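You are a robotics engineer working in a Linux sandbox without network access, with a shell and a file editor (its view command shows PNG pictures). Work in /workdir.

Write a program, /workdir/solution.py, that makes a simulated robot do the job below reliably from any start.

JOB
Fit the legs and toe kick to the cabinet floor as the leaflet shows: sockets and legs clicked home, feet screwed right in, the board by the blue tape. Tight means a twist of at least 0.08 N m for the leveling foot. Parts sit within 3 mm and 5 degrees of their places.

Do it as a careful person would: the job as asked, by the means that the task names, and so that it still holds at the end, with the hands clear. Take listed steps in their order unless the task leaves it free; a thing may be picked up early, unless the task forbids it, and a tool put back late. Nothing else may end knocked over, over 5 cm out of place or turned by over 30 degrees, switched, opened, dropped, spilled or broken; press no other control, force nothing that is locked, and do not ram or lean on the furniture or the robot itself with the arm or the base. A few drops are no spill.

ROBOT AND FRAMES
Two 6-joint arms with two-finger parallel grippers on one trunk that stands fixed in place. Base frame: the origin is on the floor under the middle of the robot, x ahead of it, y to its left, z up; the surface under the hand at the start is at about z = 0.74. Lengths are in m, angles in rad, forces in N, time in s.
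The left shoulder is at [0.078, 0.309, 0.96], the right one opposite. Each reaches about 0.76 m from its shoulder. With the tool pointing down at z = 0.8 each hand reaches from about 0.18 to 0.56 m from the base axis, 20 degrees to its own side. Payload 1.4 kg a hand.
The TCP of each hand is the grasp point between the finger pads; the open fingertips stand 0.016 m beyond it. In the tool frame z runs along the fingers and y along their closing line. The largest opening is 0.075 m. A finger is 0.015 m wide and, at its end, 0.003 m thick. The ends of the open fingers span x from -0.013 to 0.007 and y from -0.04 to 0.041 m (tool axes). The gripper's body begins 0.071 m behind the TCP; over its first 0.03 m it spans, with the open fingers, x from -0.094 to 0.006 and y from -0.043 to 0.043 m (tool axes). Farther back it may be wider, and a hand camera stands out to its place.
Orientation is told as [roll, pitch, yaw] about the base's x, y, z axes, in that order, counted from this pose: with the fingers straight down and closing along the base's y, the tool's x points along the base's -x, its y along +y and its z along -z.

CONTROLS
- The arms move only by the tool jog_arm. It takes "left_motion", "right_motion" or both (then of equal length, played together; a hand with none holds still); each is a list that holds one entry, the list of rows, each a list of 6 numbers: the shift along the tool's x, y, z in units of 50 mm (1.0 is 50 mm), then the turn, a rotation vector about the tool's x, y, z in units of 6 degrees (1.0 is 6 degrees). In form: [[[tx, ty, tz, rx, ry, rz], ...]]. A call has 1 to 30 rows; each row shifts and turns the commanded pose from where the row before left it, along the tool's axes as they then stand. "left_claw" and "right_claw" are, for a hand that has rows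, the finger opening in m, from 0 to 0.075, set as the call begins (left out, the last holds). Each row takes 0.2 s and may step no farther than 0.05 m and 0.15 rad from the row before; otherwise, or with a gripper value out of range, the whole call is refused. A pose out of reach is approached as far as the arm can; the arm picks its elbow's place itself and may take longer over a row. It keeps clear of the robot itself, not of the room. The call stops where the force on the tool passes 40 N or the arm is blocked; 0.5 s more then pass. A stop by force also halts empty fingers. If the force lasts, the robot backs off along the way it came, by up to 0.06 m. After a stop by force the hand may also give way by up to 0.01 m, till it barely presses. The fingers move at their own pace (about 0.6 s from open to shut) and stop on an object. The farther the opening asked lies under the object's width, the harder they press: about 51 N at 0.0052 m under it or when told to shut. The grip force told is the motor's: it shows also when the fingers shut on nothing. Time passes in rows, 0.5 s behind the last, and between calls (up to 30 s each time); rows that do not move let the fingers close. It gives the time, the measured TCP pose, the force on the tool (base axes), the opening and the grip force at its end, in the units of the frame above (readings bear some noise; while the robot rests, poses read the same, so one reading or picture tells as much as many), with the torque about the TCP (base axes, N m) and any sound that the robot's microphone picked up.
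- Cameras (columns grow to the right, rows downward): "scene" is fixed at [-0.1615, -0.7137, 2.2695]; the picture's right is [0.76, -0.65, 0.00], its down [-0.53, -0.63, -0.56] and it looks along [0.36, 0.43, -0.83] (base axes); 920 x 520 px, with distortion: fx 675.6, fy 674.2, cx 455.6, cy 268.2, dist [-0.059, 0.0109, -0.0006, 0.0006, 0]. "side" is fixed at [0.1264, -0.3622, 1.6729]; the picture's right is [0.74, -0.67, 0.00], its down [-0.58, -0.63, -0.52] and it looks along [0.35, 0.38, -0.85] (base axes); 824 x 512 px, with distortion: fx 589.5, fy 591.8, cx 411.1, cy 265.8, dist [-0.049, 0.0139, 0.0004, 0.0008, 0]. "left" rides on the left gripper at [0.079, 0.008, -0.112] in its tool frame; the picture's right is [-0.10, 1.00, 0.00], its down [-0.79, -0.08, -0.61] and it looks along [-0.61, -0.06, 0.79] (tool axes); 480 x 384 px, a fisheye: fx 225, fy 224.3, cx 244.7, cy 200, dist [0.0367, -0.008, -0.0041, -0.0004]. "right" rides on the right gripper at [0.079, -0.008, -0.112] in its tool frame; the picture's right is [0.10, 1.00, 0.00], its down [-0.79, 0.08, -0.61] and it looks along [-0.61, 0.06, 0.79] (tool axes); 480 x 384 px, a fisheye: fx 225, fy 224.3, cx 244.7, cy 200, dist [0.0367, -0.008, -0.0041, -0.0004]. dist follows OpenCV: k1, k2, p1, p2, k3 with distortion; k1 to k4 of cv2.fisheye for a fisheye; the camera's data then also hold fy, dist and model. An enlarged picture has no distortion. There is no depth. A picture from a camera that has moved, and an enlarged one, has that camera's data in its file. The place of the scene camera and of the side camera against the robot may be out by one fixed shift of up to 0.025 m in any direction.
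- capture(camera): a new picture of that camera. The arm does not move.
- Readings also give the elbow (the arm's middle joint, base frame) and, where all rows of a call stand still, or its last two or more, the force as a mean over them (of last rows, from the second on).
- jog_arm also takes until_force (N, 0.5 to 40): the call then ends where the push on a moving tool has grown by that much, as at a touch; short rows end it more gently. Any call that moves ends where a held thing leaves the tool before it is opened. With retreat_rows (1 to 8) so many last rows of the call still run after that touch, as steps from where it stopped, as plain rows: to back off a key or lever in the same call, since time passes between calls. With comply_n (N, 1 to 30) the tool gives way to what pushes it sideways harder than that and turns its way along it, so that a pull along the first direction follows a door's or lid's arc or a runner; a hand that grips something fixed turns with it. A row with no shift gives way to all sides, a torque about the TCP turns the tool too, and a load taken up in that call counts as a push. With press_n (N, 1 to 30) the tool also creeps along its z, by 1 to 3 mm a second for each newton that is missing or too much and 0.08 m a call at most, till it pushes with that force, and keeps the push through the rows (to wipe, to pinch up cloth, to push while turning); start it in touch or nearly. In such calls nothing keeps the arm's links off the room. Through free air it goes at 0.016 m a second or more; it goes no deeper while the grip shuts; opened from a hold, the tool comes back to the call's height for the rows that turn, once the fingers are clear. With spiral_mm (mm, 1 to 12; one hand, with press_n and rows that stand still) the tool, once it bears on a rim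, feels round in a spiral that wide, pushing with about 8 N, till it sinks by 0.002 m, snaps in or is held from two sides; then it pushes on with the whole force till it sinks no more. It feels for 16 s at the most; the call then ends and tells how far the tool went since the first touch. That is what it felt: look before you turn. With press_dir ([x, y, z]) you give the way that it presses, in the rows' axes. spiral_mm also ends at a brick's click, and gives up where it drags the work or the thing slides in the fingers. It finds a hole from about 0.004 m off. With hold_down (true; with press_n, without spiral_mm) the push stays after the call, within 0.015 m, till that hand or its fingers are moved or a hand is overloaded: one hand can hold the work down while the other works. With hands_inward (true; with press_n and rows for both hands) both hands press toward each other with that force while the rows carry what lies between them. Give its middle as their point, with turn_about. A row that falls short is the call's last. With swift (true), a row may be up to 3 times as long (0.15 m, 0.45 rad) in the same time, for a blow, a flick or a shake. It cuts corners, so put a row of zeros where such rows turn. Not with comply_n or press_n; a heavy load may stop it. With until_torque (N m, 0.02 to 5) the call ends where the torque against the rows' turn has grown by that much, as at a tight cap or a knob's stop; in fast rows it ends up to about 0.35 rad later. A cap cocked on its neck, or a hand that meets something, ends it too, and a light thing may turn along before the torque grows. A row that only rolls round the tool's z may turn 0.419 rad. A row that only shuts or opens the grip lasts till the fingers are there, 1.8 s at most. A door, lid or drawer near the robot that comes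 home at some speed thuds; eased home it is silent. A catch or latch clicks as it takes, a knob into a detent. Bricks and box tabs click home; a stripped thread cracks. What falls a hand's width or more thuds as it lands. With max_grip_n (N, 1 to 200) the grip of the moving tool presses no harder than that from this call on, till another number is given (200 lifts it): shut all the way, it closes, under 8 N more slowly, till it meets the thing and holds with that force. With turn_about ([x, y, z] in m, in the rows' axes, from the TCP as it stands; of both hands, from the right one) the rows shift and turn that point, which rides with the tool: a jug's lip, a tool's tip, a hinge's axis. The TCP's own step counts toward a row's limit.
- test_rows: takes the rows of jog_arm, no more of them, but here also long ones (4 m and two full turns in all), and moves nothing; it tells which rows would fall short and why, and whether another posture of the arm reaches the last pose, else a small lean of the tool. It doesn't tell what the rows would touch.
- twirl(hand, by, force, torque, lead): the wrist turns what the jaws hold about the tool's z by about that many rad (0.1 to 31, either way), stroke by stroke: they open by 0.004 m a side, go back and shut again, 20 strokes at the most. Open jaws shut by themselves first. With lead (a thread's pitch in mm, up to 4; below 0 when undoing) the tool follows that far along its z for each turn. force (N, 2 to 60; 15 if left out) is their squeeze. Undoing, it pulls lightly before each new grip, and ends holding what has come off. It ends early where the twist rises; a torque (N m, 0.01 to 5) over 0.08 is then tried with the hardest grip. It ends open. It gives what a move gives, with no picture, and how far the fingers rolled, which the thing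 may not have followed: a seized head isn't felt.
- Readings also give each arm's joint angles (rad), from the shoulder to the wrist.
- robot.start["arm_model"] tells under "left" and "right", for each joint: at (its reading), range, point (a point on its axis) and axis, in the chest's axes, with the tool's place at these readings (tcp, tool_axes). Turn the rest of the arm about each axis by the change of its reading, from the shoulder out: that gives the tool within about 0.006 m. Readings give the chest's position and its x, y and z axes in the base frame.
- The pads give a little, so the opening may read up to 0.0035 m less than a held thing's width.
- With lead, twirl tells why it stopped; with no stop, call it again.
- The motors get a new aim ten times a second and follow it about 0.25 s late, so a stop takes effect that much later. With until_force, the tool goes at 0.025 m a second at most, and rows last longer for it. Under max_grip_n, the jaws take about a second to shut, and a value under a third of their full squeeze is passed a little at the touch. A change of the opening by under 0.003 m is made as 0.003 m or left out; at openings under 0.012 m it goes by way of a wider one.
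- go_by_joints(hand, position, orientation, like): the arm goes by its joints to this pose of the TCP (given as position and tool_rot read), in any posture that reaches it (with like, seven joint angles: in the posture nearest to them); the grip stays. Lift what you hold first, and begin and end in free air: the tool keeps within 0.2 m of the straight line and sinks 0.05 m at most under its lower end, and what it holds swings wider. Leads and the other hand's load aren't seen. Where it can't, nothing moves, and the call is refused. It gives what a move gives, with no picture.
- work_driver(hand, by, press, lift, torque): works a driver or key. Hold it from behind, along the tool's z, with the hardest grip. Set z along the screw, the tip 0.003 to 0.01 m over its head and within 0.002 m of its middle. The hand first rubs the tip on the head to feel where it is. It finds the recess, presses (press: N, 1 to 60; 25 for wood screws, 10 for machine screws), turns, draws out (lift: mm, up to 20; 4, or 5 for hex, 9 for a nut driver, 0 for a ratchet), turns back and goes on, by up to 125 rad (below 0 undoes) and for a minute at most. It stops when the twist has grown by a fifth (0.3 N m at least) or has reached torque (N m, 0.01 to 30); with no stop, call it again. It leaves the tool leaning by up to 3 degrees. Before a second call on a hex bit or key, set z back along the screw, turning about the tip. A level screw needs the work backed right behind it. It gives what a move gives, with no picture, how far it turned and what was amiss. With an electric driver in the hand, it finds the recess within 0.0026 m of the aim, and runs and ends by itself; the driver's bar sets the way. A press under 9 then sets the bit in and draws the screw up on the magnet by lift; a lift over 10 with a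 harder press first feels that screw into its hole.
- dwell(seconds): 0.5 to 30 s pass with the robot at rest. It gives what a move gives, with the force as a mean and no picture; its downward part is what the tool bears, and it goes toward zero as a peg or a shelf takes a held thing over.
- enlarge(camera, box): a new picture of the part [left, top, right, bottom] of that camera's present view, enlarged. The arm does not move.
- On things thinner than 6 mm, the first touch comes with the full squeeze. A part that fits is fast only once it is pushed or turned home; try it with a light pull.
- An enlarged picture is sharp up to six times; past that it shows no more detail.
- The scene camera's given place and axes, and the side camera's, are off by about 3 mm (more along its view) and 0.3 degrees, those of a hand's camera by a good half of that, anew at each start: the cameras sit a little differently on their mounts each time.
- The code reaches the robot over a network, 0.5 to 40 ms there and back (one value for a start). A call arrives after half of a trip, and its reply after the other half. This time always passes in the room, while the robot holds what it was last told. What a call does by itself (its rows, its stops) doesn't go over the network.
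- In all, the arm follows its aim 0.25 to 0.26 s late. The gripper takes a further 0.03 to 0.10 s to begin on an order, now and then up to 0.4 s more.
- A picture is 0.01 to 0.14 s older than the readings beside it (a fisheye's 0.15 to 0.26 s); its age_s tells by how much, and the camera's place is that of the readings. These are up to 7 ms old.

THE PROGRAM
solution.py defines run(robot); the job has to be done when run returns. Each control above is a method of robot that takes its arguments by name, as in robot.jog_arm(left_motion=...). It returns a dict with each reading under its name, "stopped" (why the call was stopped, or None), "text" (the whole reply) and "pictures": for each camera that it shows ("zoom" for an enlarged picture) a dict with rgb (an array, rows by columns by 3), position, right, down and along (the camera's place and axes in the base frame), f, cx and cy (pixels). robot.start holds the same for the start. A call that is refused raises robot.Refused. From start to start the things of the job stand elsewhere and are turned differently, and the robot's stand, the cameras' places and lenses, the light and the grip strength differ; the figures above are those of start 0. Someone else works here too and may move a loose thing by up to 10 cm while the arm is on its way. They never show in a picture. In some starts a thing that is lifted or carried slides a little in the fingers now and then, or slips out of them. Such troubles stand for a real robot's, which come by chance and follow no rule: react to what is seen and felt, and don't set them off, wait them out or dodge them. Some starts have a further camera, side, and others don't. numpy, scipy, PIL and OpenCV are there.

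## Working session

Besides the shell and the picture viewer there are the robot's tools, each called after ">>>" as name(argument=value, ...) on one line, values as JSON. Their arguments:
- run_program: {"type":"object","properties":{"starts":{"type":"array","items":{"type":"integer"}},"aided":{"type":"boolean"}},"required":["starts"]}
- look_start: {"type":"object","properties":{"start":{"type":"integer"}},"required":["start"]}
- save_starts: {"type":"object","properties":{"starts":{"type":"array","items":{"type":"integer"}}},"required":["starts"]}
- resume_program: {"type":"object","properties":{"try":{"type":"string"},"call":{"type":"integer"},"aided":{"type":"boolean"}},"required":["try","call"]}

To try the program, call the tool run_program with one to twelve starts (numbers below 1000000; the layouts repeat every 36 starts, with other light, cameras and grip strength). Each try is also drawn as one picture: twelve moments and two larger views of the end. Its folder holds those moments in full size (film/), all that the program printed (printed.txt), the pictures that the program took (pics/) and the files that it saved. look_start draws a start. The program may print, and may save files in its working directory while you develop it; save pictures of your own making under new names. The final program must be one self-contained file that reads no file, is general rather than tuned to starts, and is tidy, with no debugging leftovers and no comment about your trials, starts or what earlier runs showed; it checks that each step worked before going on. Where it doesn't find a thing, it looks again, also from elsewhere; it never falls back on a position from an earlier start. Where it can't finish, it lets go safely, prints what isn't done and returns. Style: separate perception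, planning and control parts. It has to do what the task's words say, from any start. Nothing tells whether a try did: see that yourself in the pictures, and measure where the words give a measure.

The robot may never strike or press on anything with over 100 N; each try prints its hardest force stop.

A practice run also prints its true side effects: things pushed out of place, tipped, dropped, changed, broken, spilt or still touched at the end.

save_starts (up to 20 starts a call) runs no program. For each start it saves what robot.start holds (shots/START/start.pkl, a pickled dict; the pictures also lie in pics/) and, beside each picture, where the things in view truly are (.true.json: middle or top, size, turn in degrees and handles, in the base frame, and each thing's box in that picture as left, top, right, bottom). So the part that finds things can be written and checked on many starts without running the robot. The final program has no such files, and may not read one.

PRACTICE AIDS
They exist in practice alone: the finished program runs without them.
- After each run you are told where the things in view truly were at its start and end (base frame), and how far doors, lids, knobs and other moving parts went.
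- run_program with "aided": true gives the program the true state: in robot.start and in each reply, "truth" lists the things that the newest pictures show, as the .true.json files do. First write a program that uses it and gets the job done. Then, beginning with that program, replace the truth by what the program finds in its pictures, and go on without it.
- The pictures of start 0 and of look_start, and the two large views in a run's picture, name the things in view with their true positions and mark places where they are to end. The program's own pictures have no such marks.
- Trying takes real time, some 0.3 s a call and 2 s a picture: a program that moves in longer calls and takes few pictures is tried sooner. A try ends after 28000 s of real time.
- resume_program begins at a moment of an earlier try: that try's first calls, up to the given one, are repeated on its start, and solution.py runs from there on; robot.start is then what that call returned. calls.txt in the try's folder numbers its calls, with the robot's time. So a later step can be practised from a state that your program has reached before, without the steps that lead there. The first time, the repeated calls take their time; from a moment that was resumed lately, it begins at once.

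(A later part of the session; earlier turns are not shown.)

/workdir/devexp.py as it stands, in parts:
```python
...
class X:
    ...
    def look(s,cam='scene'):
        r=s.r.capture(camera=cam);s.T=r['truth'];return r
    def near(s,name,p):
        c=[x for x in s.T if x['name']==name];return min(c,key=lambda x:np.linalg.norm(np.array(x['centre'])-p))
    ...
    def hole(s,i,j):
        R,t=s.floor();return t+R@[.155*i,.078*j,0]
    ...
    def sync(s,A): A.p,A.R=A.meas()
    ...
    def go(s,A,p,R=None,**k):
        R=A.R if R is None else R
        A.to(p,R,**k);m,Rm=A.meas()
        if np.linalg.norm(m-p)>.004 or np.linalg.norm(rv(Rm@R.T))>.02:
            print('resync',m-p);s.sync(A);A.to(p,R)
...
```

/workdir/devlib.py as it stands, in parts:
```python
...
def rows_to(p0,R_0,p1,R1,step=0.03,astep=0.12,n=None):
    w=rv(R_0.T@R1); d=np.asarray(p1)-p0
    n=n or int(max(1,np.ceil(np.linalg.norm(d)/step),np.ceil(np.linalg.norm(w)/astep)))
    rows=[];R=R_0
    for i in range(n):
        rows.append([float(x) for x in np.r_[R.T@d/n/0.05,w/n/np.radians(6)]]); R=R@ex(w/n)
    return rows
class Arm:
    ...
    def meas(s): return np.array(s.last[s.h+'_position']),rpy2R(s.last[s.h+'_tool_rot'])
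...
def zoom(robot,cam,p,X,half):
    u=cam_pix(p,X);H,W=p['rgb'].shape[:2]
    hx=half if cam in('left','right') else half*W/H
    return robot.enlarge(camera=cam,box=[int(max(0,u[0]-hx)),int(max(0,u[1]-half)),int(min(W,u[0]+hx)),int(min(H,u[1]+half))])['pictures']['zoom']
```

```bash
cd /workdir; cut -c1-260 runs/014_start25/printed.txt | sed 's/floor//; s/stroke/st/' | head -150
```

```text
start t 120.2 p [0.256  0.062  0.8727] err [0. 0. 0.] [0. 0. 0.] F [2.2, 2.4, 8.8] T [0.0, 0.17, 0.01] w 0.05 50.7 
open t 121.6 p [0.256  0.0608 0.8694] err [ 0.  -1.2 -3.3] [-0.2  0.1  0.2] F [-0.5, 0.7, 0.5] T [-0.06, 0.03, 0.0] w 0.0677 0.0 
lower t 122.3 p [0.2563 0.062  0.8573] err [0.3 1.2 0.9] [ 0.2 -0.1  0. ] F [-0.4, 0.1, 1.1] T [-0.04, -0.01, 0.0] w 0.0677 0.1 
      {} [0.267, 0.052, 0.847] 1 -68.0  [0.344, 0.208, 0.749] -89.0
shut t 127.1 p [0.2573 0.0635 0.8561] err [ 1.3  2.7 -0.3] [ 0.1 -0.  -0.1] F [-0.5, -0.9, 0.0] T [0.03, 0.01, -0.03] w 0.0503 12.8 
st 0 t 128.6 p [0.2578 0.0627 0.8558] err [ 1.8  1.9 -0.6] [ 0.2 -0.5  0.6] F [2.4, 3.5, 3.7] T [-0.01, 0.02, 0.02] w 0.0503 13.4 
      {} [0.267, 0.052, 0.847] 1 -107.0  [0.344, 0.208, 0.749] -89.0
st 0 t 130.2 p [0.2585 0.0623 0.8566] err [2.5 1.5 0.2] [ 0.4 -0.5  0.4] F [2.1, 3.3, 3.6] T [-0.05, -0.01, 0.02] w 0.0503 13.3 
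      {} [0.267, 0.052, 0.847] 1 -148.0  [0.344, 0.208, 0.749] -89.0
st 0 t 131.7 p [0.2577 0.0633 0.8573] err [1.7 2.5 0.9] [ 0.4 -0.7  0.4] F [3.4, 2.0, 6.3] T [-0.07, -0.01, 0.05] w 0.0503 12.8 
      {} [0.267, 0.052, 0.846] 1 172.0  [0.344, 0.208, 0.749] -89.0
leg -132.0 socket -120.0
shut t 138.1 p [0.2561 0.062  0.854 ] err [ 0.1  1.2 -1.4] [-0.1 -0.1 -0.1] F [-1.6, -4.8, 0.1] T [-0.05, 0.04, 0.04] w 0.05 14.4 
st 1 t 139.6 p [0.2563 0.0625 0.8537] err [ 0.3  1.7 -1.7] [-0.2 -0.1  0.6] F [-0.8, -4.6, 0.0] T [0.03, 0.09, 0.0] w 0.05 13.9 
      {} [0.266, 0.053, 0.846] 1 133.0  [0.344, 0.208, 0.749] -89.0
st 1 t 141.2 p [0.2577 0.0633 0.8542] err [ 1.7  2.5 -1.2] [ 0.1 -0.2  0.6] F [2.6, 2.1, 1.9] T [0.06, -0.04, 0.06] w 0.05 14.1 
      {} [0.266, 0.053, 0.846] 1 93.0  [0.344, 0.208, 0.749] -89.0
st 1 t 142.7 p [0.2584 0.0635 0.8555] err [2.4 2.7 0.1] [ 0.3 -0.4  0.3] F [2.5, 2.6, 2.5] T [0.05, -0.07, 0.01] w 0.05 13.6 
      {} [0.266, 0.053, 0.846] 1 53.0  [0.344, 0.208, 0.749] -89.0
leg -133.0 socket -120.0
shut t 148.9 p [0.2563 0.062  0.8549] err [0.3 1.2 0.5] [-0.1  0.  -0.1] F [-0.8, -2.8, -0.1] T [0.0, -0.02, 0.05] w 0.05 10.7 
st 2 t 150.4 p [0.2565 0.0621 0.8547] err [0.5 1.3 0.3] [ 0.1 -0.3  0.8] F [0.8, -0.3, 0.2] T [0.04, 0.04, 0.09] w 0.05 11.5 
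      {} [0.266, 0.053, 0.845] 1 14.0  [0.344, 0.208, 0.749] -89.0
st 2 t 151.9 p [0.257  0.0632 0.8554] err [1.  2.4 1. ] [ 0.1 -0.3  0.6] F [2.5, 3.2, 2.8] T [-0.06, 0.01, 0.02] w 0.05 10.6 
      {} [0.266, 0.053, 0.845] 1 -26.0  [0.344, 0.208, 0.749] -89.0
st 2 t 153.5 p [0.2576 0.0636 0.8562] err [1.6 2.8 1.8] [ 0.3 -0.4  0.4] F [0.2, -0.7, 2.0] T [0.05, -0.03, 0.02] w 0.05 10.8 
      {} [0.266, 0.053, 0.845] 1 -66.0  [0.344, 0.208, 0.749] -89.0
leg -133.0 socket -120.0
shut t 159.7 p [0.2566 0.0619 0.8533] err [ 0.6  1.1 -0.1] [-0.3  0.1 -0.1] F [-1.4, -4.2, 0.3] T [0.0, 0.02, -0.01] w 0.05 10.7 
st 3 t 161.2 p [0.257  0.0618 0.853 ] err [ 1.   1.  -0.4] [-0.  -0.1  0.6] F [-2.3, -6.3, 0.2] T [0.04, 0.06, 0.05] w 0.05 11.1 
      {} [0.266, 0.053, 0.844] 1 -105.0  [0.344, 0.208, 0.749] -89.0
st 3 t 162.7 p [0.2566 0.0629 0.854 ] err [0.6 2.1 0.6] [ 0.3 -0.4  0.7] F [2.7, 3.6, 0.5] T [0.0, 0.08, 0.04] w 0.05 10.6 
      {} [0.266, 0.054, 0.844] 1 -145.0  [0.344, 0.208, 0.749] -89.0
st 3 t 164.3 p [0.2576 0.0641 0.8549] err [1.6 3.3 1.5] [ 0.3 -0.3  0.6] F [1.2, 1.9, 0.8] T [0.01, -0.05, 0.07] w 0.05 10.7 
      {} [0.266, 0.054, 0.844] 1 175.0  [0.344, 0.208, 0.749] -89.0
leg -133.0 socket -120.0
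shut t 170.7 p [0.2574 0.0623 0.8542] err [1.4 1.5 1.8] [ 0.2  0.1 -0.2] F [0.0, -1.9, -0.1] T [-0.01, -0.03, 0.03] w 0.0503 10.8 
st 4 t 172.2 p [0.257  0.0626 0.8539] err [1.  1.8 1.5] [-0.5 -0.2  0.7] F [-1.3, -4.9, 0.1] T [0.01, -0.03, 0.02] w 0.0503 10.7 
      {} [0.267, 0.054, 0.843] 2 136.0  [0.344, 0.208, 0.749] -89.0
st 4 t 173.7 p [0.2572 0.0626 0.8547] err [1.2 1.8 2.3] [ 0.  -0.4  0.4] F [2.2, 4.3, 1.5] T [-0.08, -0.04, 0.04] w 0.0503 10.3 
      {} [0.267, 0.053, 0.843] 1 96.0  [0.344, 0.208, 0.749] -89.0
st 4 t 175.3 p [0.2571 0.0636 0.8557] err [1.1 2.8 3.3] [ 0.4 -0.2  0.6] F [1.4, 1.3, 3.5] T [-0.07, -0.05, 0.07] w 0.0503 10.5 
      {} [0.266, 0.053, 0.843] 1 56.0  [0.344, 0.208, 0.749] -89.0
leg -133.0 socket -120.0
shut t 181.5 p [0.2561 0.0636 0.856 ] err [0.1 2.8 4.6] [ 0.2 -0.1 -0.2] F [1.8, 2.9, 3.1] T [0.01, 0.08, -0.01] w 0.0503 10.0 
st 5 t 183.0 p [0.2572 0.0628 0.8555] err [1.2 2.  4.1] [ 0.1 -0.5  0.4] F [-0.4, -1.0, -0.5] T [0.01, -0.02, 0.06] w 0.0503 10.6 
      {} [0.266, 0.053, 0.842] 1 17.0  [0.344, 0.208, 0.749] -89.0
st 5 t 184.5 p [0.258  0.063  0.8561] err [2.  2.2 4.7] [ 0.3 -0.5  0.6] F [3.2, 3.2, 4.7] T [-0.04, -0.04, 0.08] w 0.0503 10.6 
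      {} [0.266, 0.053, 0.842] 1 -23.0  [0.344, 0.208, 0.749] -89.0
st 5 t 186.1 p [0.2578 0.0633 0.857 ] err [1.8 2.5 5.6] [ 0.5 -0.2  0.4] F [2.8, 2.1, 4.3] T [-0.08, 0.0, 0.06] w 0.0503 10.1 
      {} [0.266, 0.053, 0.842] 1 -63.0  [0.344, 0.208, 0.749] -89.0
leg -133.0 socket -120.0
shut t 192.3 p [0.2562 0.0615 0.854 ] err [0.2 0.7 3.6] [-0.1 -0.1 -0.1] F [1.2, 2.2, 0.5] T [-0.05, 0.05, -0.01] w 0.0503 10.3 
st 6 t 193.8 p [0.2561 0.0617 0.8538] err [0.1 0.9 3.4] [-0.3 -0.2  0.7] F [-1.1, -3.5, -0.5] T [-0.03, 0.01, 0.06] w 0.0503 10.0 
      {} [0.266, 0.054, 0.842] 1 -102.0  [0.344, 0.208, 0.749] -89.0
st 6 t 195.3 p [0.2572 0.0628 0.8545] err [1.2 2.  4.1] [-0.1 -0.2  0.4] F [1.4, 2.5, -0.2] T [0.02, -0.03, 0.03] w 0.0503 9.8 
      {} [0.266, 0.054, 0.841] 1 -142.0  [0.344, 0.208, 0.749] -89.0
st 6 t 196.9 p [0.2573 0.0643 0.8552] err [1.3 3.5 4.8] [ 0.3 -0.3  0.4] F [2.4, 3.2, 3.5] T [-0.06, -0.06, 0.1] w 0.0503 10.0 
      {} [0.266, 0.053, 0.841] 1 178.0  [0.344, 0.208, 0.749] -89.0
leg -133.0 socket -120.0
shut t 203.3 p [0.2567 0.063  0.8548] err [0.7 2.2 5.4] [ 0.1 -0.  -0.1] F [-0.5, -1.2, -0.6] T [-0.01, 0.0, 0.0] w 0.0503 10.4 
st 7 t 204.8 p [0.2573 0.0626 0.8544] err [1.3 1.8 5. ] [-0.  -0.4  0.3] F [-0.6, -0.9, 1.9] T [0.01, -0.08, 0.04] w 0.0503 9.9 
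      {} [0.266, 0.054, 0.841] 1 139.0  [0.344, 0.208, 0.749] -89.0
st 7 t 206.3 p [0.2576 0.0632 0.8548] err [1.6 2.4 5.4] [-0.  -0.5  0.3] F [2.1, 3.5, 4.1] T [0.0, -0.07, 0.08] w 0.0503 10.4 
      {} [0.267, 0.053, 0.84] 1 99.0  [0.344, 0.208, 0.749] -89.0
st 7 t 207.9 p [0.2576 0.0636 0.8559] err [1.6 2.8 6.5] [ 0.4 -0.2  0.4] F [1.6, 3.1, 4.3] T [-0.04, -0.03, 0.04] w 0.0503 10.2 
      {} [0.266, 0.053, 0.84] 1 59.0  [0.344, 0.208, 0.749] -89.0
leg -133.0 socket -121.0
shut t 214.3 p [0.2565 0.0629 0.8548] err [0.5 2.1 6.4] [ 0.1 -0.1 -0.1] F [0.8, 0.1, 0.3] T [0.01, 0.0, 0.0] w 0.05 14.2 
st 8 t 215.8 p [0.2576 0.0627 0.8545] err [1.6 1.9 6.1] [-0.1 -0.3  0.5] F [-1.8, -4.3, 0.5] T [0.06, -0.05, 0.06] w 0.05 14.2 
      {} [0.267, 0.054, 0.84] 1 20.0  [0.344, 0.208, 0.749] -89.0
st 8 t 217.3 p [0.2582 0.0632 0.8554] err [2.2 2.4 7. ] [ 0.1 -0.6  0.5] F [2.6, 4.2, 1.7] T [-0.04, -0.06, 0.02] w 0.05 14.7 
      {} [0.267, 0.053, 0.839] 1 -20.0  [0.344, 0.208, 0.749] -89.0
st 8 t 218.9 p [0.2577 0.0637 0.856 ] err [1.7 2.9 7.6] [ 0.2 -0.5  1. ] F [2.7, 1.7, 4.4] T [-0.02, -0.06, 0.12] w 0.05 14.3 
      {} [0.266, 0.053, 0.839] 1 -60.0  [0.344, 0.208, 0.749] -89.0
leg -135.0 socket -122.0
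shut t 225.2 p [0.2557 0.0616 0.8533] err [-0.3  0.8  5.9] [-0.1 -0.1 -0. ] F [-1.5, -2.8, -0.4] T [0.0, 0.03, -0.03] w 0.05 9.3 
st 9 t 227.2 p [0.2574 0.0622 0.8542] err [1.4 1.4 6.8] [ 0.3 -0.   0.7] F [-2.7, -3.6, 0.2] T [0.06, -0.02, 0.11] w 0.0496 14.2 
      {} [0.266, 0.054, 0.839] 2 -97.0  [0.344, 0.208, 0.749] -89.0
st 9 t 228.8 p [0.2586 0.0634 0.8548] err [2.6 2.6 7.4] [ 0.6 -0.6  1. ] F [1.4, 4.3, 2.1] T [-0.02, -0.03, 0.14] w 0.0496 14.9 
      {} [0.267, 0.054, 0.839] 1 -137.0  [0.344, 0.208, 0.749] -89.0
st 9 t 230.4 p [0.2575 0.0643 0.8557] err [1.5 3.5 8.3] [ 0.5 -0.6  1.3] F [2.4, 3.5, 3.4] T [0.02, -0.02, 0.2] w 0.0496 13.6 
      {} [0.267, 0.053, 0.839] 1 -177.0  [0.344, 0.208, 0.749] -89.0
leg 117.0 socket 129.0
shut t 236.3 p [0.2556 0.0619 0.8544] err [-0.4  1.1  7. ] [-0.2 -0.1 -0.1] F [2.3, 3.7, -0.4] T [-0.03, 0.13, -0.03] w 0.0496 49.2 
st 10 t 237.8 p [0.2564 0.0615 0.8547] err [0.4 0.7 7.3] [-0.2 -0.2  1.1] F [-2.0, -3.7, -0.1] T [0.02, 0.01, 0.12] w 0.0496 50.1 
      {} [0.265, 0.053, 0.839] 2 145.0  [0.344, 0.208, 0.749] -89.0
st 10 t 239.5 p [0.257  0.0629 0.8557] err [1.  2.1 8.3] [ 0.2 -0.1  1. ] F [3.5, 3.9, 1.1] T [-0.01, -0.03, 0.16] w 0.0496 49.9 
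      {} [0.266, 0.054, 0.839] 2 105.0  [0.344, 0.208, 0.749] -89.0
st 10 t 241.0 p [0.2581 0.064  0.8567] err [2.1 3.2 9.3] [ 0.8 -0.6  1. ] F [3.3, 2.5, 3.8] T [-0.01, -0.1, 0.16] w 0.0496 50.5 
      {} [0.267, 0.053, 0.839] 1 65.0  [0.344, 0.208, 0.749] -89.0
leg 1.0 socket 14.0
shut t 246.9 p [0.2558 0.0612 0.8539] err [-0.2  0.4  6.5] [-0.3  0.2 -0.1] F [2.2, 1.8, 0.6] T [-0.01, 0.08, -0.01] w 0.05 50.1 
st 11 t 248.4 p [0.2563 0.0616 0.8544] err [0.3 0.8 7. ] [-0.2  0.   1.3] F [-1.3, -3.2, 0.8] T [0.0, 0.02, 0.13] w 0.05 50.2 
      {} [0.265, 0.054, 0.84] 2 27.0  [0.344, 0.208, 0.749] -89.0
st 11 t 250.1 p [0.2567 0.0635 0.855 ] err [0.7 2.7 7.6] [ 0.4 -0.   0.9] F [2.3, 2.5, 1.2] T [0.0, -0.01, 0.12] w 0.05 49.7 
      {} [0.266, 0.054, 0.839] 2 -14.0  [0.344, 0.208, 0.749] -89.0
st 11 t 251.6 p [0.2573 0.0645 0.856 ] err [1.3 3.7 8.6] [ 0.7 -0.6  1.1] F [1.3, 0.9, 4.0] T [0.06, -0.08, 0.14] w 0.05 50.1 
      {} [0.267, 0.054, 0.839] 1 -54.0  [0.344, 0.208, 0.749] -89.0
leg -117.0 socket -105.0
```

```bash
cd /workdir; grep -n " 21[0-9]\.[0-9] s" runs/014_start25/calls.txt; cat > solution.py <<'E'
import sys; sys.path.insert(0,'/workdir')
from devexp import *
def run(robot):
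    x=X(robot);L,R=x.A['left'],x.A['right']
    x.look();h=x.hole(1,-1)
    p0=np.array([.256,.0608,.8484]);C=ex(np.radians([-3.1,-.3,.5])).T
    R.p,R.R=p0.copy(),C@Rt(110)
    def turn(a0,a1,step=8,**k):
        n=int(np.ceil(abs(a1-a0)/step));rows=[];p,Q=R.p,R.R
        for a in np.linspace(a0,a1,n+1)[1:]:
            Q1=C@Rt(a);rows+=rows_to(p,Q,p0,Q1,n=1);p,Q=p0,Q1
        r=R.jog(rows,**k)
        if r['stopped']:x.sync(R);print(r['stopped'])
        else:R.p,R.R=p,Q
        return r
    def tell(tag):
        l=R.last;x.look('right');f=x.near('leveling foot',h)
        print(tag,'Fz',l['right_force'][2],'Tz',l['right_wrist_torque'][2],'rollerr',np.degrees(rv(R.meas()[1]@R.R.T))[2].round(2),l.get('heard',''),'foot',f['centre'][2],f['yaw'],'leg',x.near('cabinet leg',h)['yaw'],'sock',x.near('leg socket',h)['yaw'],'clip',x.near('toe kick clip',h)['yaw'])
    for a in range(110,-10,-20): turn(a,a-20);tell('free')
    turn(-10,110)
    R.jog([[0]*6]*1,claw=0,max_grip_n=200)
    for a in range(110,-10,-20): turn(a,a-20);tell('run')
    for dz in (0.010,0.014,0.005,0.):
        R.jog([[0]*6]*1,claw=.066);turn(-10,110);R.jog([[0]*6]*1,claw=0)
        p0[2]-=dz;R.to(p0,step=.004);tell('pressed')
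        for a in range(110,60,-5): turn(a,a-5);tell('tight')
        turn(60,-10);tell('end')
        p0[2]+=dz;R.to(p0)
E
```

```text
233:233 212.3 s jog_arm
234:234 214.3 s jog_arm
235:235 215.8 s jog_arm
236:236 215.8 s capture
237:237 217.3 s jog_arm
238:238 217.3 s capture
239:239 218.9 s jog_arm
240:240 218.9 s capture
241:241 219.8 s jog_arm
```

>>> resume_program(try="014_start25", call=233, aided=true)

```text
start 25: the program ran to its end; ended at 300 s after 139 calls; force stops 0; side effects: lg foot2 is still touched; picture: runs/015_start25/film.png
truly, at the start (base frame, m): cabinet floor middle [0.343, 0.208, 0.749], turned -89.0 degrees; toe kick clip middle [0.293, -0.177, 0.755], turned -7.0 degrees; toe kick clip middle [0.423, -0.229, 0.755], turned 13.0 degrees; toe kick board middle [0.518, 0.22, 0.784], turned -90.0 degrees; leg socket middle [0.223, 0.488, 0.763], turned -90.0 degrees; cabinet leg middle [0.223, 0.569, 0.756], turned 154.0 degrees; leveling foot middle [0.206, -0.201, 0.759], turned 23.0 degrees; leg socket middle [0.308, 0.488, 0.763], turned -90.0 degrees; cabinet leg middle [0.308, 0.593, 0.78], turned -60.0 degrees; leveling foot middle [0.539, -0.126, 0.759], turned 10.0 degrees; leg socket middle [0.393, 0.488, 0.763], turned -90.0 degrees; cabinet leg middle [0.369, 0.613, 0.756], turned -84.0 degrees; leveling foot middle [0.392, -0.048, 0.759], turned -90.0 degrees; leg socket middle [0.478, 0.488, 0.763], turned -90.0 degrees; cabinet leg middle [0.549, 0.563, 0.756], turned -28.0 degrees; leveling foot middle [0.477, -0.048, 0.759], turned -90.0 degrees
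truly, at the end (base frame, m): cabinet floor middle [0.343, 0.208, 0.749], turned -89.0 degrees; toe kick clip middle [0.277, 0.051, 0.778], turned -103.0 degrees; toe kick clip middle [0.423, -0.229, 0.755], turned 13.0 degrees; toe kick board middle [0.518, 0.22, 0.784], turned -90.0 degrees; leg socket middle [0.223, 0.488, 0.763], turned -90.0 degrees; cabinet leg middle [0.223, 0.569, 0.756], turned 154.0 degrees; leveling foot middle [0.206, -0.201, 0.759], turned 23.0 degrees; leg socket middle [0.267, 0.053, 0.767], turned 136.0 degrees; cabinet leg middle [0.267, 0.053, 0.803], turned 123.0 degrees; leveling foot middle [0.539, -0.126, 0.759], turned 10.0 degrees; leg socket middle [0.393, 0.488, 0.763], turned -90.0 degrees; cabinet leg middle [0.369, 0.613, 0.756], turned -84.0 degrees; leveling foot middle [0.267, 0.054, 0.839], turned -173.0 degrees; leg socket middle [0.478, 0.488, 0.763], turned -90.0 degrees; cabinet leg middle [0.549, 0.563, 0.756], turned -28.0 degrees; leveling foot middle [0.477, -0.048, 0.759], turned -90.0 degrees
 Fz 1.9 Tz 0.18 rollerr 0.91  foot 0.839 153.0 leg 84.0 sock 97.0 clip -142.0
tight Fz -0.3 Tz 0.11 rollerr 1.21  foot 0.839 148.0 leg 80.0 sock 92.0 clip -147.0
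tight Fz -0.6 Tz 0.15 rollerr 0.83  foot 0.839 143.0 leg 74.0 sock 87.0 clip -152.0
tight Fz 0.5 Tz 0.16 rollerr 1.03  foot 0.839 138.0 leg 69.0 sock 82.0 clip -157.0
tight Fz 0.6 Tz 0.17 rollerr 1.15  foot 0.839 133.0 leg 65.0 sock 77.0 clip -162.0
end Fz 3.5 Tz 0.13 rollerr 1.07  foot 0.839 63.0 leg -4.0 sock 9.0 clip 130.0
pressed Fz 0.3 Tz -0.01 rollerr -0.42  foot 0.839 63.0 leg -4.0 sock 9.0 clip 130.0
tight Fz 0.6 Tz 0.15 rollerr 1.08  foot 0.839 60.0 leg -7.0 sock 6.0 clip 127.0
tight Fz -0.5 Tz 0.12 rollerr 1.0  foot 0.839 55.0 leg -12.0 sock 1.0 clip 122.0
tight Fz 0.2 Tz 0.14 rollerr 0.73  foot 0.839 50.0 leg -17.0 sock -4.0 clip 116.0
tight Fz 0.0 Tz 0.15 rollerr 0.7  foot 0.839 45.0 leg -22.0 sock -9.0 clip 111.0
tight Fz 0.1 Tz 0.16 rollerr 0.85  foot 0.839 40.0 leg -27.0 sock -14.0 clip 106.0
tight Fz -0.3 Tz 0.15 rollerr 0.91  foot 0.839 35.0 leg -32.0 sock -19.0 clip 102.0
tight Fz -0.2 Tz 0.13 rollerr 1.05  foot 0.839 30.0 leg -37.0 sock -24.0 clip 97.0
tight Fz 0.3 Tz 0.11 rollerr 0.83  foot 0.839 25.0 leg -42.0 sock -29.0 clip 91.0
tight Fz 1.4 Tz 0.1 rollerr 0.85  foot 0.839 20.0 leg -47.0 sock -34.0 clip 86.0
tight Fz 0.1 Tz 0.12 rollerr 0.82  foot 0.839 15.0 leg -52.0 sock -39.0 clip 81.0
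end Fz 3.6 Tz 0.18 rollerr 1.19  foot 0.839 -55.0 leg -119.0 sock -106.0 clip 15.0
pressed Fz 0.3 Tz 0.03 rollerr -0.52  foot 0.839 -55.0 leg -119.0 sock -106.0 clip 15.0
tight Fz 0.8 Tz 0.15 rollerr 0.93  foot 0.839 -58.0 leg -122.0 sock -109.0 clip 12.0
tight Fz 0.1 Tz 0.15 rollerr 1.1  foot 0.839 -63.0 leg -127.0 sock -114.0 clip 7.0
tight Fz 0.1 Tz 0.11 rollerr 0.79  foot 0.839 -68.0 leg -132.0 sock -119.0 clip 1.0
tight Fz 0.6 Tz 0.15 rollerr 0.8  foot 0.839 -73.0 leg -137.0 sock -124.0 clip -4.0
tight Fz 0.0 Tz 0.13 rollerr 1.0  foot 0.839 -78.0 leg -142.0 sock -129.0 clip -8.0
tight Fz -0.7 Tz 0.13 rollerr 1.14  foot 0.839 -83.0 leg -147.0 sock -134.0 clip -13.0
tight Fz 0.7 Tz 0.11 rollerr 0.99  foot 0.839 -88.0 leg -152.0 sock -139.0 clip -18.0
tight Fz 0.3 Tz 0.1 rollerr 1.12  foot 0.839 -93.0 leg -157.0 sock -144.0 clip -23.0
tight Fz -0.5 Tz 0.11 rollerr 0.85  foot 0.839 -98.0 leg -162.0 sock -149.0 clip -29.0
tight Fz 0.0 Tz 0.12 rollerr 0.81  foot 0.839 -103.0 leg -167.0 sock -154.0 clip -34.0
end Fz 2.8 Tz 0.14 rollerr 1.07  foot 0.839 -173.0 leg 123.0 sock 136.0 clip -103.0
```

```bash
cd /workdir; cut -c1-200 runs/015_start25/printed.txt | head -42
```

```text
free Fz -0.3 Tz 0.01 rollerr 0.35  foot 0.84 59.0 leg -133.0 sock -121.0 clip 0.0
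free Fz -0.2 Tz 0.0 rollerr 0.54  foot 0.84 59.0 leg -133.0 sock -121.0 clip 0.0
free Fz 1.0 Tz 0.03 rollerr 0.28  foot 0.84 59.0 leg -133.0 sock -121.0 clip 0.0
free Fz -0.3 Tz 0.03 rollerr 0.32  foot 0.84 59.0 leg -133.0 sock -121.0 clip 0.0
free Fz -0.4 Tz 0.04 rollerr 0.3  foot 0.84 59.0 leg -133.0 sock -121.0 clip 0.0
free Fz -0.3 Tz 0.07 rollerr 0.28  foot 0.84 59.0 leg -133.0 sock -121.0 clip 0.0
run Fz 0.2 Tz 0.04 rollerr 0.59  foot 0.84 40.0 leg -134.0 sock -121.0 clip 0.0
run Fz 0.5 Tz 0.01 rollerr 0.6  foot 0.84 20.0 leg -134.0 sock -121.0 clip 0.0
run Fz 0.1 Tz 0.03 rollerr 0.44  foot 0.839 0.0 leg -134.0 sock -121.0 clip 0.0
run Fz 1.9 Tz 0.04 rollerr 0.33  foot 0.839 -20.0 leg -134.0 sock -121.0 clip 0.0
run Fz 0.7 Tz 0.07 rollerr 0.59  foot 0.839 -40.0 leg -134.0 sock -121.0 clip 0.0
run Fz 2.0 Tz 0.13 rollerr 0.67  foot 0.839 -60.0 leg -135.0 sock -123.0 clip -2.0
pressed Fz 0.9 Tz 0.01 rollerr -0.19  foot 0.839 -60.0 leg -135.0 sock -123.0 clip -2.0
tight Fz -0.4 Tz 0.15 rollerr 1.2  foot 0.839 -63.0 leg -136.0 sock -123.0 clip -2.0
tight Fz 0.3 Tz 0.11 rollerr 1.11  foot 0.839 -68.0 leg -139.0 sock -126.0 clip -5.0
tight Fz -0.6 Tz 0.14 rollerr 0.91  foot 0.839 -73.0 leg -144.0 sock -131.0 clip -11.0
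tight Fz -0.3 Tz 0.1 rollerr 1.2  foot 0.839 -78.0 leg -149.0 sock -136.0 clip -15.0
tight Fz -0.1 Tz 0.11 rollerr 0.83  foot 0.839 -83.0 leg -154.0 sock -141.0 clip -20.0
tight Fz -0.3 Tz 0.11 rollerr 1.09  foot 0.839 -88.0 leg -159.0 sock -146.0 clip -25.0
tight Fz 0.6 Tz 0.11 rollerr 1.09  foot 0.84 -93.0 leg -164.0 sock -151.0 clip -30.0
tight Fz -0.6 Tz 0.13 rollerr 1.13  foot 0.84 -98.0 leg -169.0 sock -156.0 clip -35.0
tight Fz 0.0 Tz 0.13 rollerr 1.02  foot 0.84 -103.0 leg -174.0 sock -161.0 clip -40.0
tight Fz 0.1 Tz 0.12 rollerr 0.99  foot 0.84 -108.0 leg -179.0 sock -166.0 clip -45.0
end Fz 1.2 Tz 0.18 rollerr 0.79  foot 0.839 -178.0 leg 111.0 sock 124.0 clip -115.0
pressed Fz -0.2 Tz -0.03 rollerr -0.3  foot 0.839 -178.0 leg 111.0 sock 124.0 clip -115.0
tight Fz 0.7 Tz 0.13 rollerr 1.32  foot 0.839 178.0 leg 109.0 sock 122.0 clip -117.0
tight Fz -0.1 Tz 0.14 rollerr 0.88  foot 0.839 173.0 leg 104.0 sock 117.0 clip -122.0
tight Fz -0.1 Tz 0.17 rollerr 1.06  foot 0.839 168.0 leg 99.0 sock 112.0 clip -127.0
tight Fz -0.1 Tz 0.1 rollerr 0.93  foot 0.839 163.0 leg 94.0 sock 107.0 clip -132.0
tight Fz 0.1 Tz 0.12 rollerr 0.95  foot 0.839 158.0 leg 89.0 sock 102.0 clip -137.0
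tight Fz 1.9 Tz 0.18 rollerr 0.91  foot 0.839 153.0 leg 84.0 sock 97.0 clip -142.0
tight Fz -0.3 Tz 0.11 rollerr 1.21  foot 0.839 148.0 leg 80.0 sock 92.0 clip -147.0
tight Fz -0.6 Tz 0.15 rollerr 0.83  foot 0.839 143.0 leg 74.0 sock 87.0 clip -152.0
tight Fz 0.5 Tz 0.16 rollerr 1.03  foot 0.839 138.0 leg 69.0 sock 82.0 clip -157.0
tight Fz 0.6 Tz 0.17 rollerr 1.15  foot 0.839 133.0 leg 65.0 sock 77.0 clip -162.0
end Fz 3.5 Tz 0.13 rollerr 1.07  foot 0.839 63.0 leg -4.0 sock 9.0 clip 130.0
pressed Fz 0.3 Tz -0.01 rollerr -0.42  foot 0.839 63.0 leg -4.0 sock 9.0 clip 130.0
tight Fz 0.6 Tz 0.15 rollerr 1.08  foot 0.839 60.0 leg -7.0 sock 6.0 clip 127.0
tight Fz -0.5 Tz 0.12 rollerr 1.0  foot 0.839 55.0 leg -12.0 sock 1.0 clip 122.0
tight Fz 0.2 Tz 0.14 rollerr 0.73  foot 0.839 50.0 leg -17.0 sock -4.0 clip 116.0
tight Fz 0.0 Tz 0.15 rollerr 0.7  foot 0.839 45.0 leg -22.0 sock -9.0 clip 111.0
tight Fz 0.1 Tz 0.16 rollerr 0.85  foot 0.839 40.0 leg -27.0 sock -14.0 clip 106.0
```

```bash
cd /workdir; python - <<'E'
s=open('solution.py').read()
s=s.replace("else:R.p,R.R=p,Q","else:R.p,R.R=p.copy(),Q")
s=s.replace("    for a in range(110,-10,-20): turn(a,a-20);tell('free')\n    turn(-10,110)\n","")
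s=s.replace("for a in range(110,-10,-20): turn(a,a-20);tell('run')","turn(110,-10);tell('run')")
s=s.replace("(0.010,0.014,0.005,0.)","(0.004,0.008,0.012)").replace("range(110,60,-5)","range(110,80,-5)").replace("turn(60,-10);tell('end')","turn(80,70);tell('end')").replace("turn(-10,110);R.jog","turn(-10 if dz==.004 else 70,110);R.jog")
open('solution.py','w').write(s)
E
```

```text
(no output)
```

>>> resume_program(try="014_start25", call=233, aided=true)

```text
start 25: the program ran to its end; ended at 254 s after 64 calls; force stops 0; side effects: lg foot2 is still touched; picture: runs/016_start25/film.png
truly, at the start (base frame, m): cabinet floor middle [0.343, 0.208, 0.749], turned -89.0 degrees; toe kick clip middle [0.293, -0.177, 0.755], turned -7.0 degrees; toe kick clip middle [0.423, -0.229, 0.755], turned 13.0 degrees; toe kick board middle [0.518, 0.22, 0.784], turned -90.0 degrees; leg socket middle [0.223, 0.488, 0.763], turned -90.0 degrees; cabinet leg middle [0.223, 0.569, 0.756], turned 154.0 degrees; leveling foot middle [0.206, -0.201, 0.759], turned 23.0 degrees; leg socket middle [0.308, 0.488, 0.763], turned -90.0 degrees; cabinet leg middle [0.308, 0.593, 0.78], turned -60.0 degrees; leveling foot middle [0.539, -0.126, 0.759], turned 10.0 degrees; leg socket middle [0.393, 0.488, 0.763], turned -90.0 degrees; cabinet leg middle [0.369, 0.613, 0.756], turned -84.0 degrees; leveling foot middle [0.392, -0.048, 0.759], turned -90.0 degrees; leg socket middle [0.478, 0.488, 0.763], turned -90.0 degrees; cabinet leg middle [0.549, 0.563, 0.756], turned -28.0 degrees; leveling foot middle [0.477, -0.048, 0.759], turned -90.0 degrees
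truly, at the end (base frame, m): cabinet floor middle [0.343, 0.208, 0.749], turned -89.0 degrees; toe kick clip middle [0.276, 0.051, 0.779], turned -104.0 degrees; toe kick clip middle [0.423, -0.229, 0.755], turned 13.0 degrees; toe kick board middle [0.518, 0.22, 0.784], turned -90.0 degrees; leg socket middle [0.223, 0.488, 0.763], turned -90.0 degrees; cabinet leg middle [0.223, 0.569, 0.756], turned 154.0 degrees; leveling foot middle [0.206, -0.201, 0.759], turned 23.0 degrees; leg socket middle [0.266, 0.052, 0.767], turned 136.0 degrees; cabinet leg middle [0.266, 0.052, 0.804], turned 123.0 degrees; leveling foot middle [0.539, -0.126, 0.759], turned 10.0 degrees; leg socket middle [0.393, 0.488, 0.763], turned -90.0 degrees; cabinet leg middle [0.369, 0.613, 0.756], turned -84.0 degrees; leveling foot middle [0.265, 0.052, 0.839], turned -173.0 degrees; leg socket middle [0.478, 0.488, 0.763], turned -90.0 degrees; cabinet leg middle [0.549, 0.563, 0.756], turned -28.0 degrees; leveling foot middle [0.477, -0.048, 0.759], turned -90.0 degrees
run Fz 2.2 Tz 0.14 rollerr 0.85  foot 0.839 -60.0 leg -135.0 sock -123.0 clip -2.0
pressed Fz 5.3 Tz 0.0 rollerr -0.19  foot 0.839 -60.0 leg -135.0 sock -123.0 clip -2.0
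tight Fz 2.7 Tz 0.09 rollerr 1.19  foot 0.839 -63.0 leg -136.0 sock -123.0 clip -2.0
tight Fz -0.1 Tz 0.17 rollerr 1.28  foot 0.839 -68.0 leg -136.0 sock -123.0 clip -2.0
tight Fz 0.8 Tz 0.14 rollerr 1.48  foot 0.839 -72.0 leg -137.0 sock -124.0 clip -3.0
tight Fz -1.2 Tz 0.19 rollerr 1.21  foot 0.839 -78.0 leg -141.0 sock -129.0 clip -8.0
tight Fz 2.1 Tz 0.14 rollerr 1.12  foot 0.839 -83.0 leg -147.0 sock -134.0 clip -13.0
tight Fz 4.6 Tz 0.15 rollerr 1.14  foot 0.839 -88.0 leg -152.0 sock -139.0 clip -18.0
end Fz 3.4 Tz 0.15 rollerr 1.63  foot 0.839 -97.0 leg -161.0 sock -148.0 clip -27.0
pressed Fz 10.4 Tz 0.0 rollerr -0.19  foot 0.839 -97.0 leg -161.0 sock -148.0 clip -28.0
tight Fz 6.8 Tz 0.24 rollerr 1.48  foot 0.839 -100.0 leg -164.0 sock -151.0 clip -31.0
tight Fz 7.5 Tz 0.17 rollerr 1.78  foot 0.839 -105.0 leg -169.0 sock -156.0 clip -35.0
tight Fz 9.9 Tz 0.19 rollerr 1.4  foot 0.839 -110.0 leg -174.0 sock -161.0 clip -41.0
tight Fz 7.1 Tz 0.24 rollerr 1.87  foot 0.839 -115.0 leg -179.0 sock -166.0 clip -45.0
tight Fz 6.1 Tz 0.2 rollerr 1.62  foot 0.839 -120.0 leg 176.0 sock -171.0 clip -50.0
tight Fz 10.2 Tz 0.22 rollerr 1.7  foot 0.839 -125.0 leg 171.0 sock -176.0 clip -55.0
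end Fz 10.2 Tz 0.18 rollerr 1.74  foot 0.839 -135.0 leg 161.0 sock 174.0 clip -65.0
pressed Fz 15.0 Tz -0.12 rollerr -0.32  foot 0.839 -135.0 leg 161.0 sock 174.0 clip -66.0
tight Fz 13.2 Tz 0.25 rollerr 1.65  foot 0.839 -138.0 leg 158.0 sock 171.0 clip -68.0
tight Fz 10.9 Tz 0.22 rollerr 1.79  foot 0.839 -143.0 leg 154.0 sock 166.0 clip -73.0
tight Fz 10.6 Tz 0.19 rollerr 1.81  foot 0.839 -148.0 leg 149.0 sock 161.0 clip -78.0
tight Fz 15.1 Tz 0.28 rollerr 1.88  foot 0.839 -153.0 leg 144.0 sock 157.0 clip -83.0
tight Fz 12.1 Tz 0.25 rollerr 1.74  foot 0.839 -158.0 leg 139.0 sock 151.0 clip -88.0
tight Fz 12.2 Tz 0.26 rollerr 1.99  foot 0.839 -162.0 leg 134.0 sock 147.0 clip -93.0
end Fz 11.9 Tz 0.25 rollerr 2.03  foot 0.839 -172.0 leg 124.0 sock 137.0 clip -103.0
```

```bash
cd /workdir; cat > solution.py <<'E'
import sys; sys.path.insert(0,'/workdir')
from devexp import *
def run(robot):
    x=X(robot);L,R=x.A['left'],x.A['right']
    x.look();h=x.hole(1,-1)
    R.jog([[0]*6]*1,claw=0,max_grip_n=200)
    for k in range(10):
        R.to(R.p+[-.002,0,0]);l=R.last;x.look('right');f=x.near('cabinet floor',0);t=x.near('leveling foot',h)
        print(k,l['right_force'],f['centre'],f['yaw'],t['centre'],t['tilt'])
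    R.to(R.p+[.004,0,0]);R.jog([[0]*6]*2,claw=.07);R.to(R.p+[0,0,.08]);x.go(R,[.3,-.1,.95],Rt(0))
    D={}
    t=x.near('toe kick clip',[.423,-.229,.755]);c=np.array(t['centre'])
    for nm,p,Q in (('top',[.37,-.229,.87],Rt(0,30)),('side',[.40,-.229,.80],Rt(13,50)),('front',[.423,-.2,.82],Rt(-75,20))):
        x.go(R,p,Q);r=x.look('right');z=zoom(robot,'right',r['pictures']['right'],c,55);D[nm]=(r['pictures']['right'],z,x.T);x.go(R,[.35,-.22,.92],Q)
    x.go(R,[.3,-.3,.97],Rt(0))
    x.go(L,[.40,.30,.93],Rt(0,20));r=x.look('left');D['board']=(r['pictures']['left'],zoom(robot,'left',r['pictures']['left'],[.518,.35,.77],60),x.T)
    pickle.dump(D,open('clip.pkl','wb'))
E
```

```text
(no output)
```

>>> resume_program(try="014_start25", call=233, aided=true)

```text
start 25: the program ran to its end; ended at 244 s after 43 calls; force stops 0; side effects: none; picture: runs/017_start25/film.png
truly, at the start (base frame, m): cabinet floor middle [0.343, 0.208, 0.749], turned -89.0 degrees; toe kick clip middle [0.293, -0.177, 0.755], turned -7.0 degrees; toe kick clip middle [0.423, -0.229, 0.755], turned 13.0 degrees; toe kick board middle [0.518, 0.22, 0.784], turned -90.0 degrees; leg socket middle [0.223, 0.488, 0.763], turned -90.0 degrees; cabinet leg middle [0.223, 0.569, 0.756], turned 154.0 degrees; leveling foot middle [0.206, -0.201, 0.759], turned 23.0 degrees; leg socket middle [0.308, 0.488, 0.763], turned -90.0 degrees; cabinet leg middle [0.308, 0.593, 0.78], turned -60.0 degrees; leveling foot middle [0.539, -0.126, 0.759], turned 10.0 degrees; leg socket middle [0.393, 0.488, 0.763], turned -90.0 degrees; cabinet leg middle [0.369, 0.613, 0.756], turned -84.0 degrees; leveling foot middle [0.392, -0.048, 0.759], turned -90.0 degrees; leg socket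 middle [0.478, 0.488, 0.763], turned -90.0 degrees; cabinet leg middle [0.549, 0.563, 0.756], turned -28.0 degrees; leveling foot middle [0.477, -0.048, 0.759], turned -90.0 degrees
truly, at the end (base frame, m): cabinet floor middle [0.342, 0.208, 0.749], turned -90.0 degrees; toe kick clip middle [0.262, 0.064, 0.78], turned 0.0 degrees; toe kick clip middle [0.423, -0.229, 0.755], turned 13.0 degrees; toe kick board middle [0.518, 0.22, 0.784], turned -90.0 degrees; leg socket middle [0.223, 0.488, 0.763], turned -90.0 degrees; cabinet leg middle [0.223, 0.569, 0.756], turned 154.0 degrees; leveling foot middle [0.206, -0.201, 0.759], turned 23.0 degrees; leg socket middle [0.263, 0.053, 0.768], turned -121.0 degrees; cabinet leg middle [0.261, 0.053, 0.805], turned -134.0 degrees; leveling foot middle [0.539, -0.126, 0.759], turned 10.0 degrees; leg socket middle [0.393, 0.488, 0.763], turned -90.0 degrees; cabinet leg middle [0.369, 0.613, 0.756], turned -84.0 degrees; leveling foot middle [0.258, 0.054, 0.841], turned 60.0 degrees; leg socket middle [0.478, 0.488, 0.763], turned -90.0 degrees; cabinet leg middle [0.549, 0.563, 0.756], turned -28.0 degrees; leveling foot middle [0.477, -0.048, 0.759], turned -90.0 degrees
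0 [1.5, 2.5, 0.1] [0.344, 0.208, 0.749] -89.0 [0.265, 0.052, 0.84] 2
1 [3.3, 2.6, 0.5] [0.344, 0.208, 0.749] -89.0 [0.265, 0.053, 0.84] 2
2 [4.9, 3.8, 0.1] [0.344, 0.208, 0.749] -89.0 [0.264, 0.053, 0.84] 2
3 [2.9, 0.2, 0.6] [0.344, 0.208, 0.749] -89.0 [0.263, 0.053, 0.84] 3
4 [5.0, 3.3, 0.3] [0.344, 0.208, 0.749] -89.0 [0.263, 0.053, 0.84] 3
5 [5.3, 3.0, -0.3] [0.343, 0.208, 0.749] -89.0 [0.262, 0.053, 0.84] 3
6 [4.6, 2.0, -0.9] [0.343, 0.208, 0.749] -90.0 [0.261, 0.053, 0.84] 3
7 [5.6, 2.6, -0.3] [0.343, 0.208, 0.749] -90.0 [0.26, 0.053, 0.841] 4
8 [4.8, 1.4, 1.1] [0.342, 0.208, 0.749] -90.0 [0.259, 0.053, 0.841] 4
9 [5.2, 2.2, -0.5] [0.342, 0.208, 0.749] -90.0 [0.258, 0.053, 0.841] 4
resync [0.0034 0.0027 0.0023]
```

```bash
cd /workdir; python - <<'E'
import pickle,numpy as np,cv2
D=pickle.load(open('runs/017_start25/clip.pkl','rb'))
im=np.vstack([np.hstack([D['top'][1]['rgb'],D['side'][1]['rgb']]),np.hstack([D['front'][1]['rgb'],D['board'][1]['rgb']])])
cv2.imwrite('v/clip4.png',cv2.resize(im[:,:,::-1],None,fx=1.25,fy=1.25,interpolation=cv2.INTER_CUBIC))
E
```

```text
(no output)
```

View /workdir/v/clip4.png

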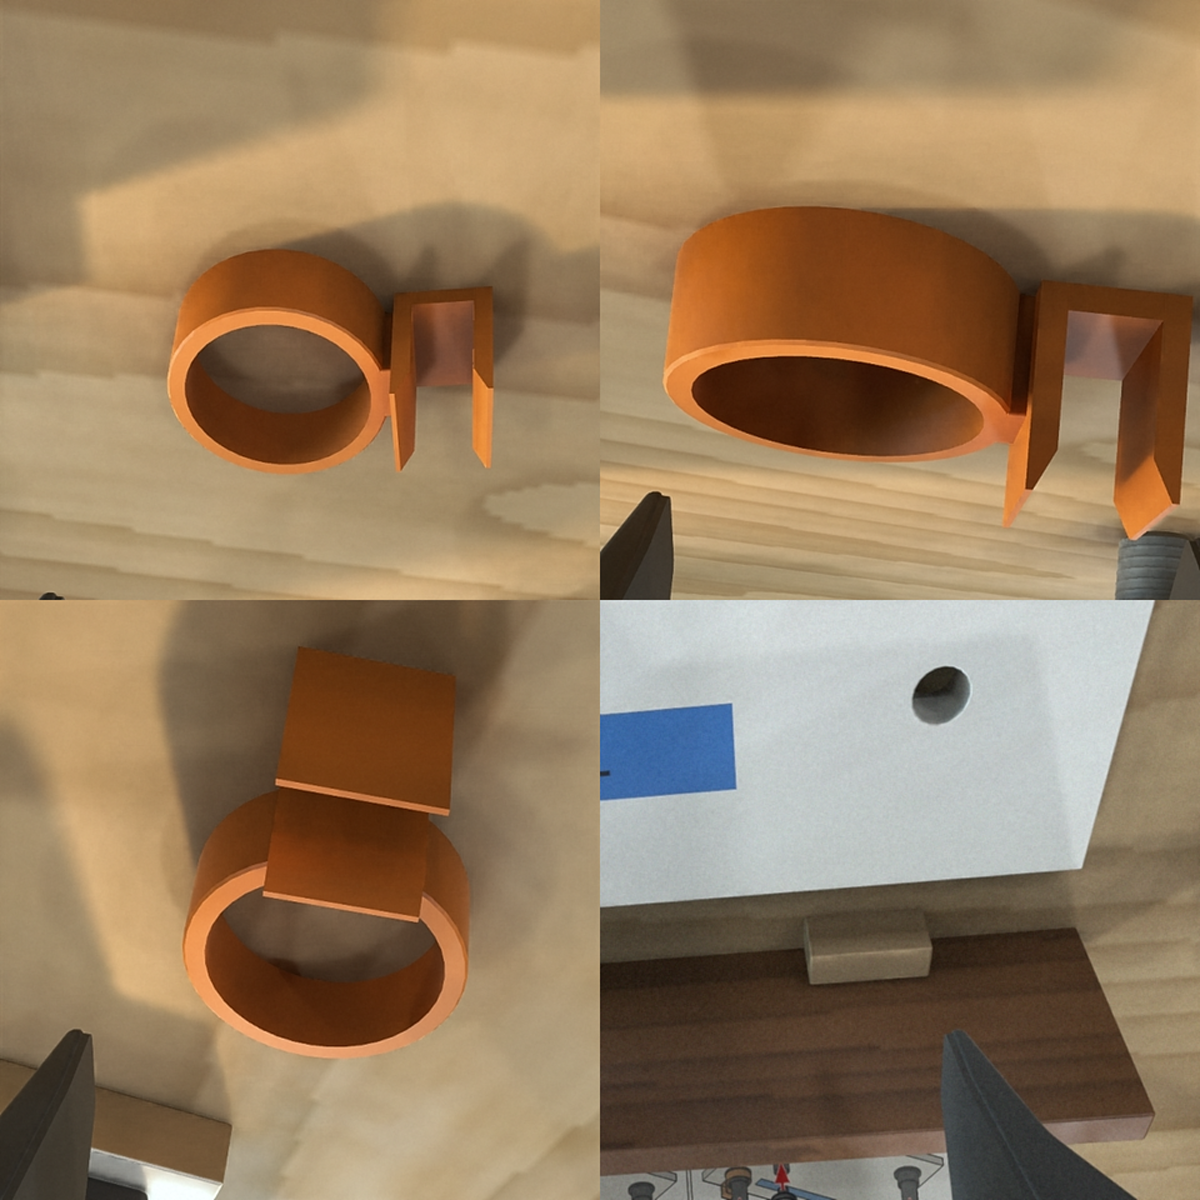

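```bash
cd /workdir; python - <<'E'
import numpy as np,cv2
ims=[]
for s in range(0,36,2):
    a=cv2.imread(f'shots/{s}/pics/000_{"left" if s%4==0 else "right"}.png');a=cv2.resize(a,(320,256),interpolation=cv2.INTER_AREA);cv2.putText(a,str(s),(3,18),0,.7,(0,255,255),2);ims.append(a)
cv2.imwrite('v/mont.png',np.vstack([np.hstack(ims[i:i+6]) for i in range(0,18,6)]))
E
```

```text
(no output)
```

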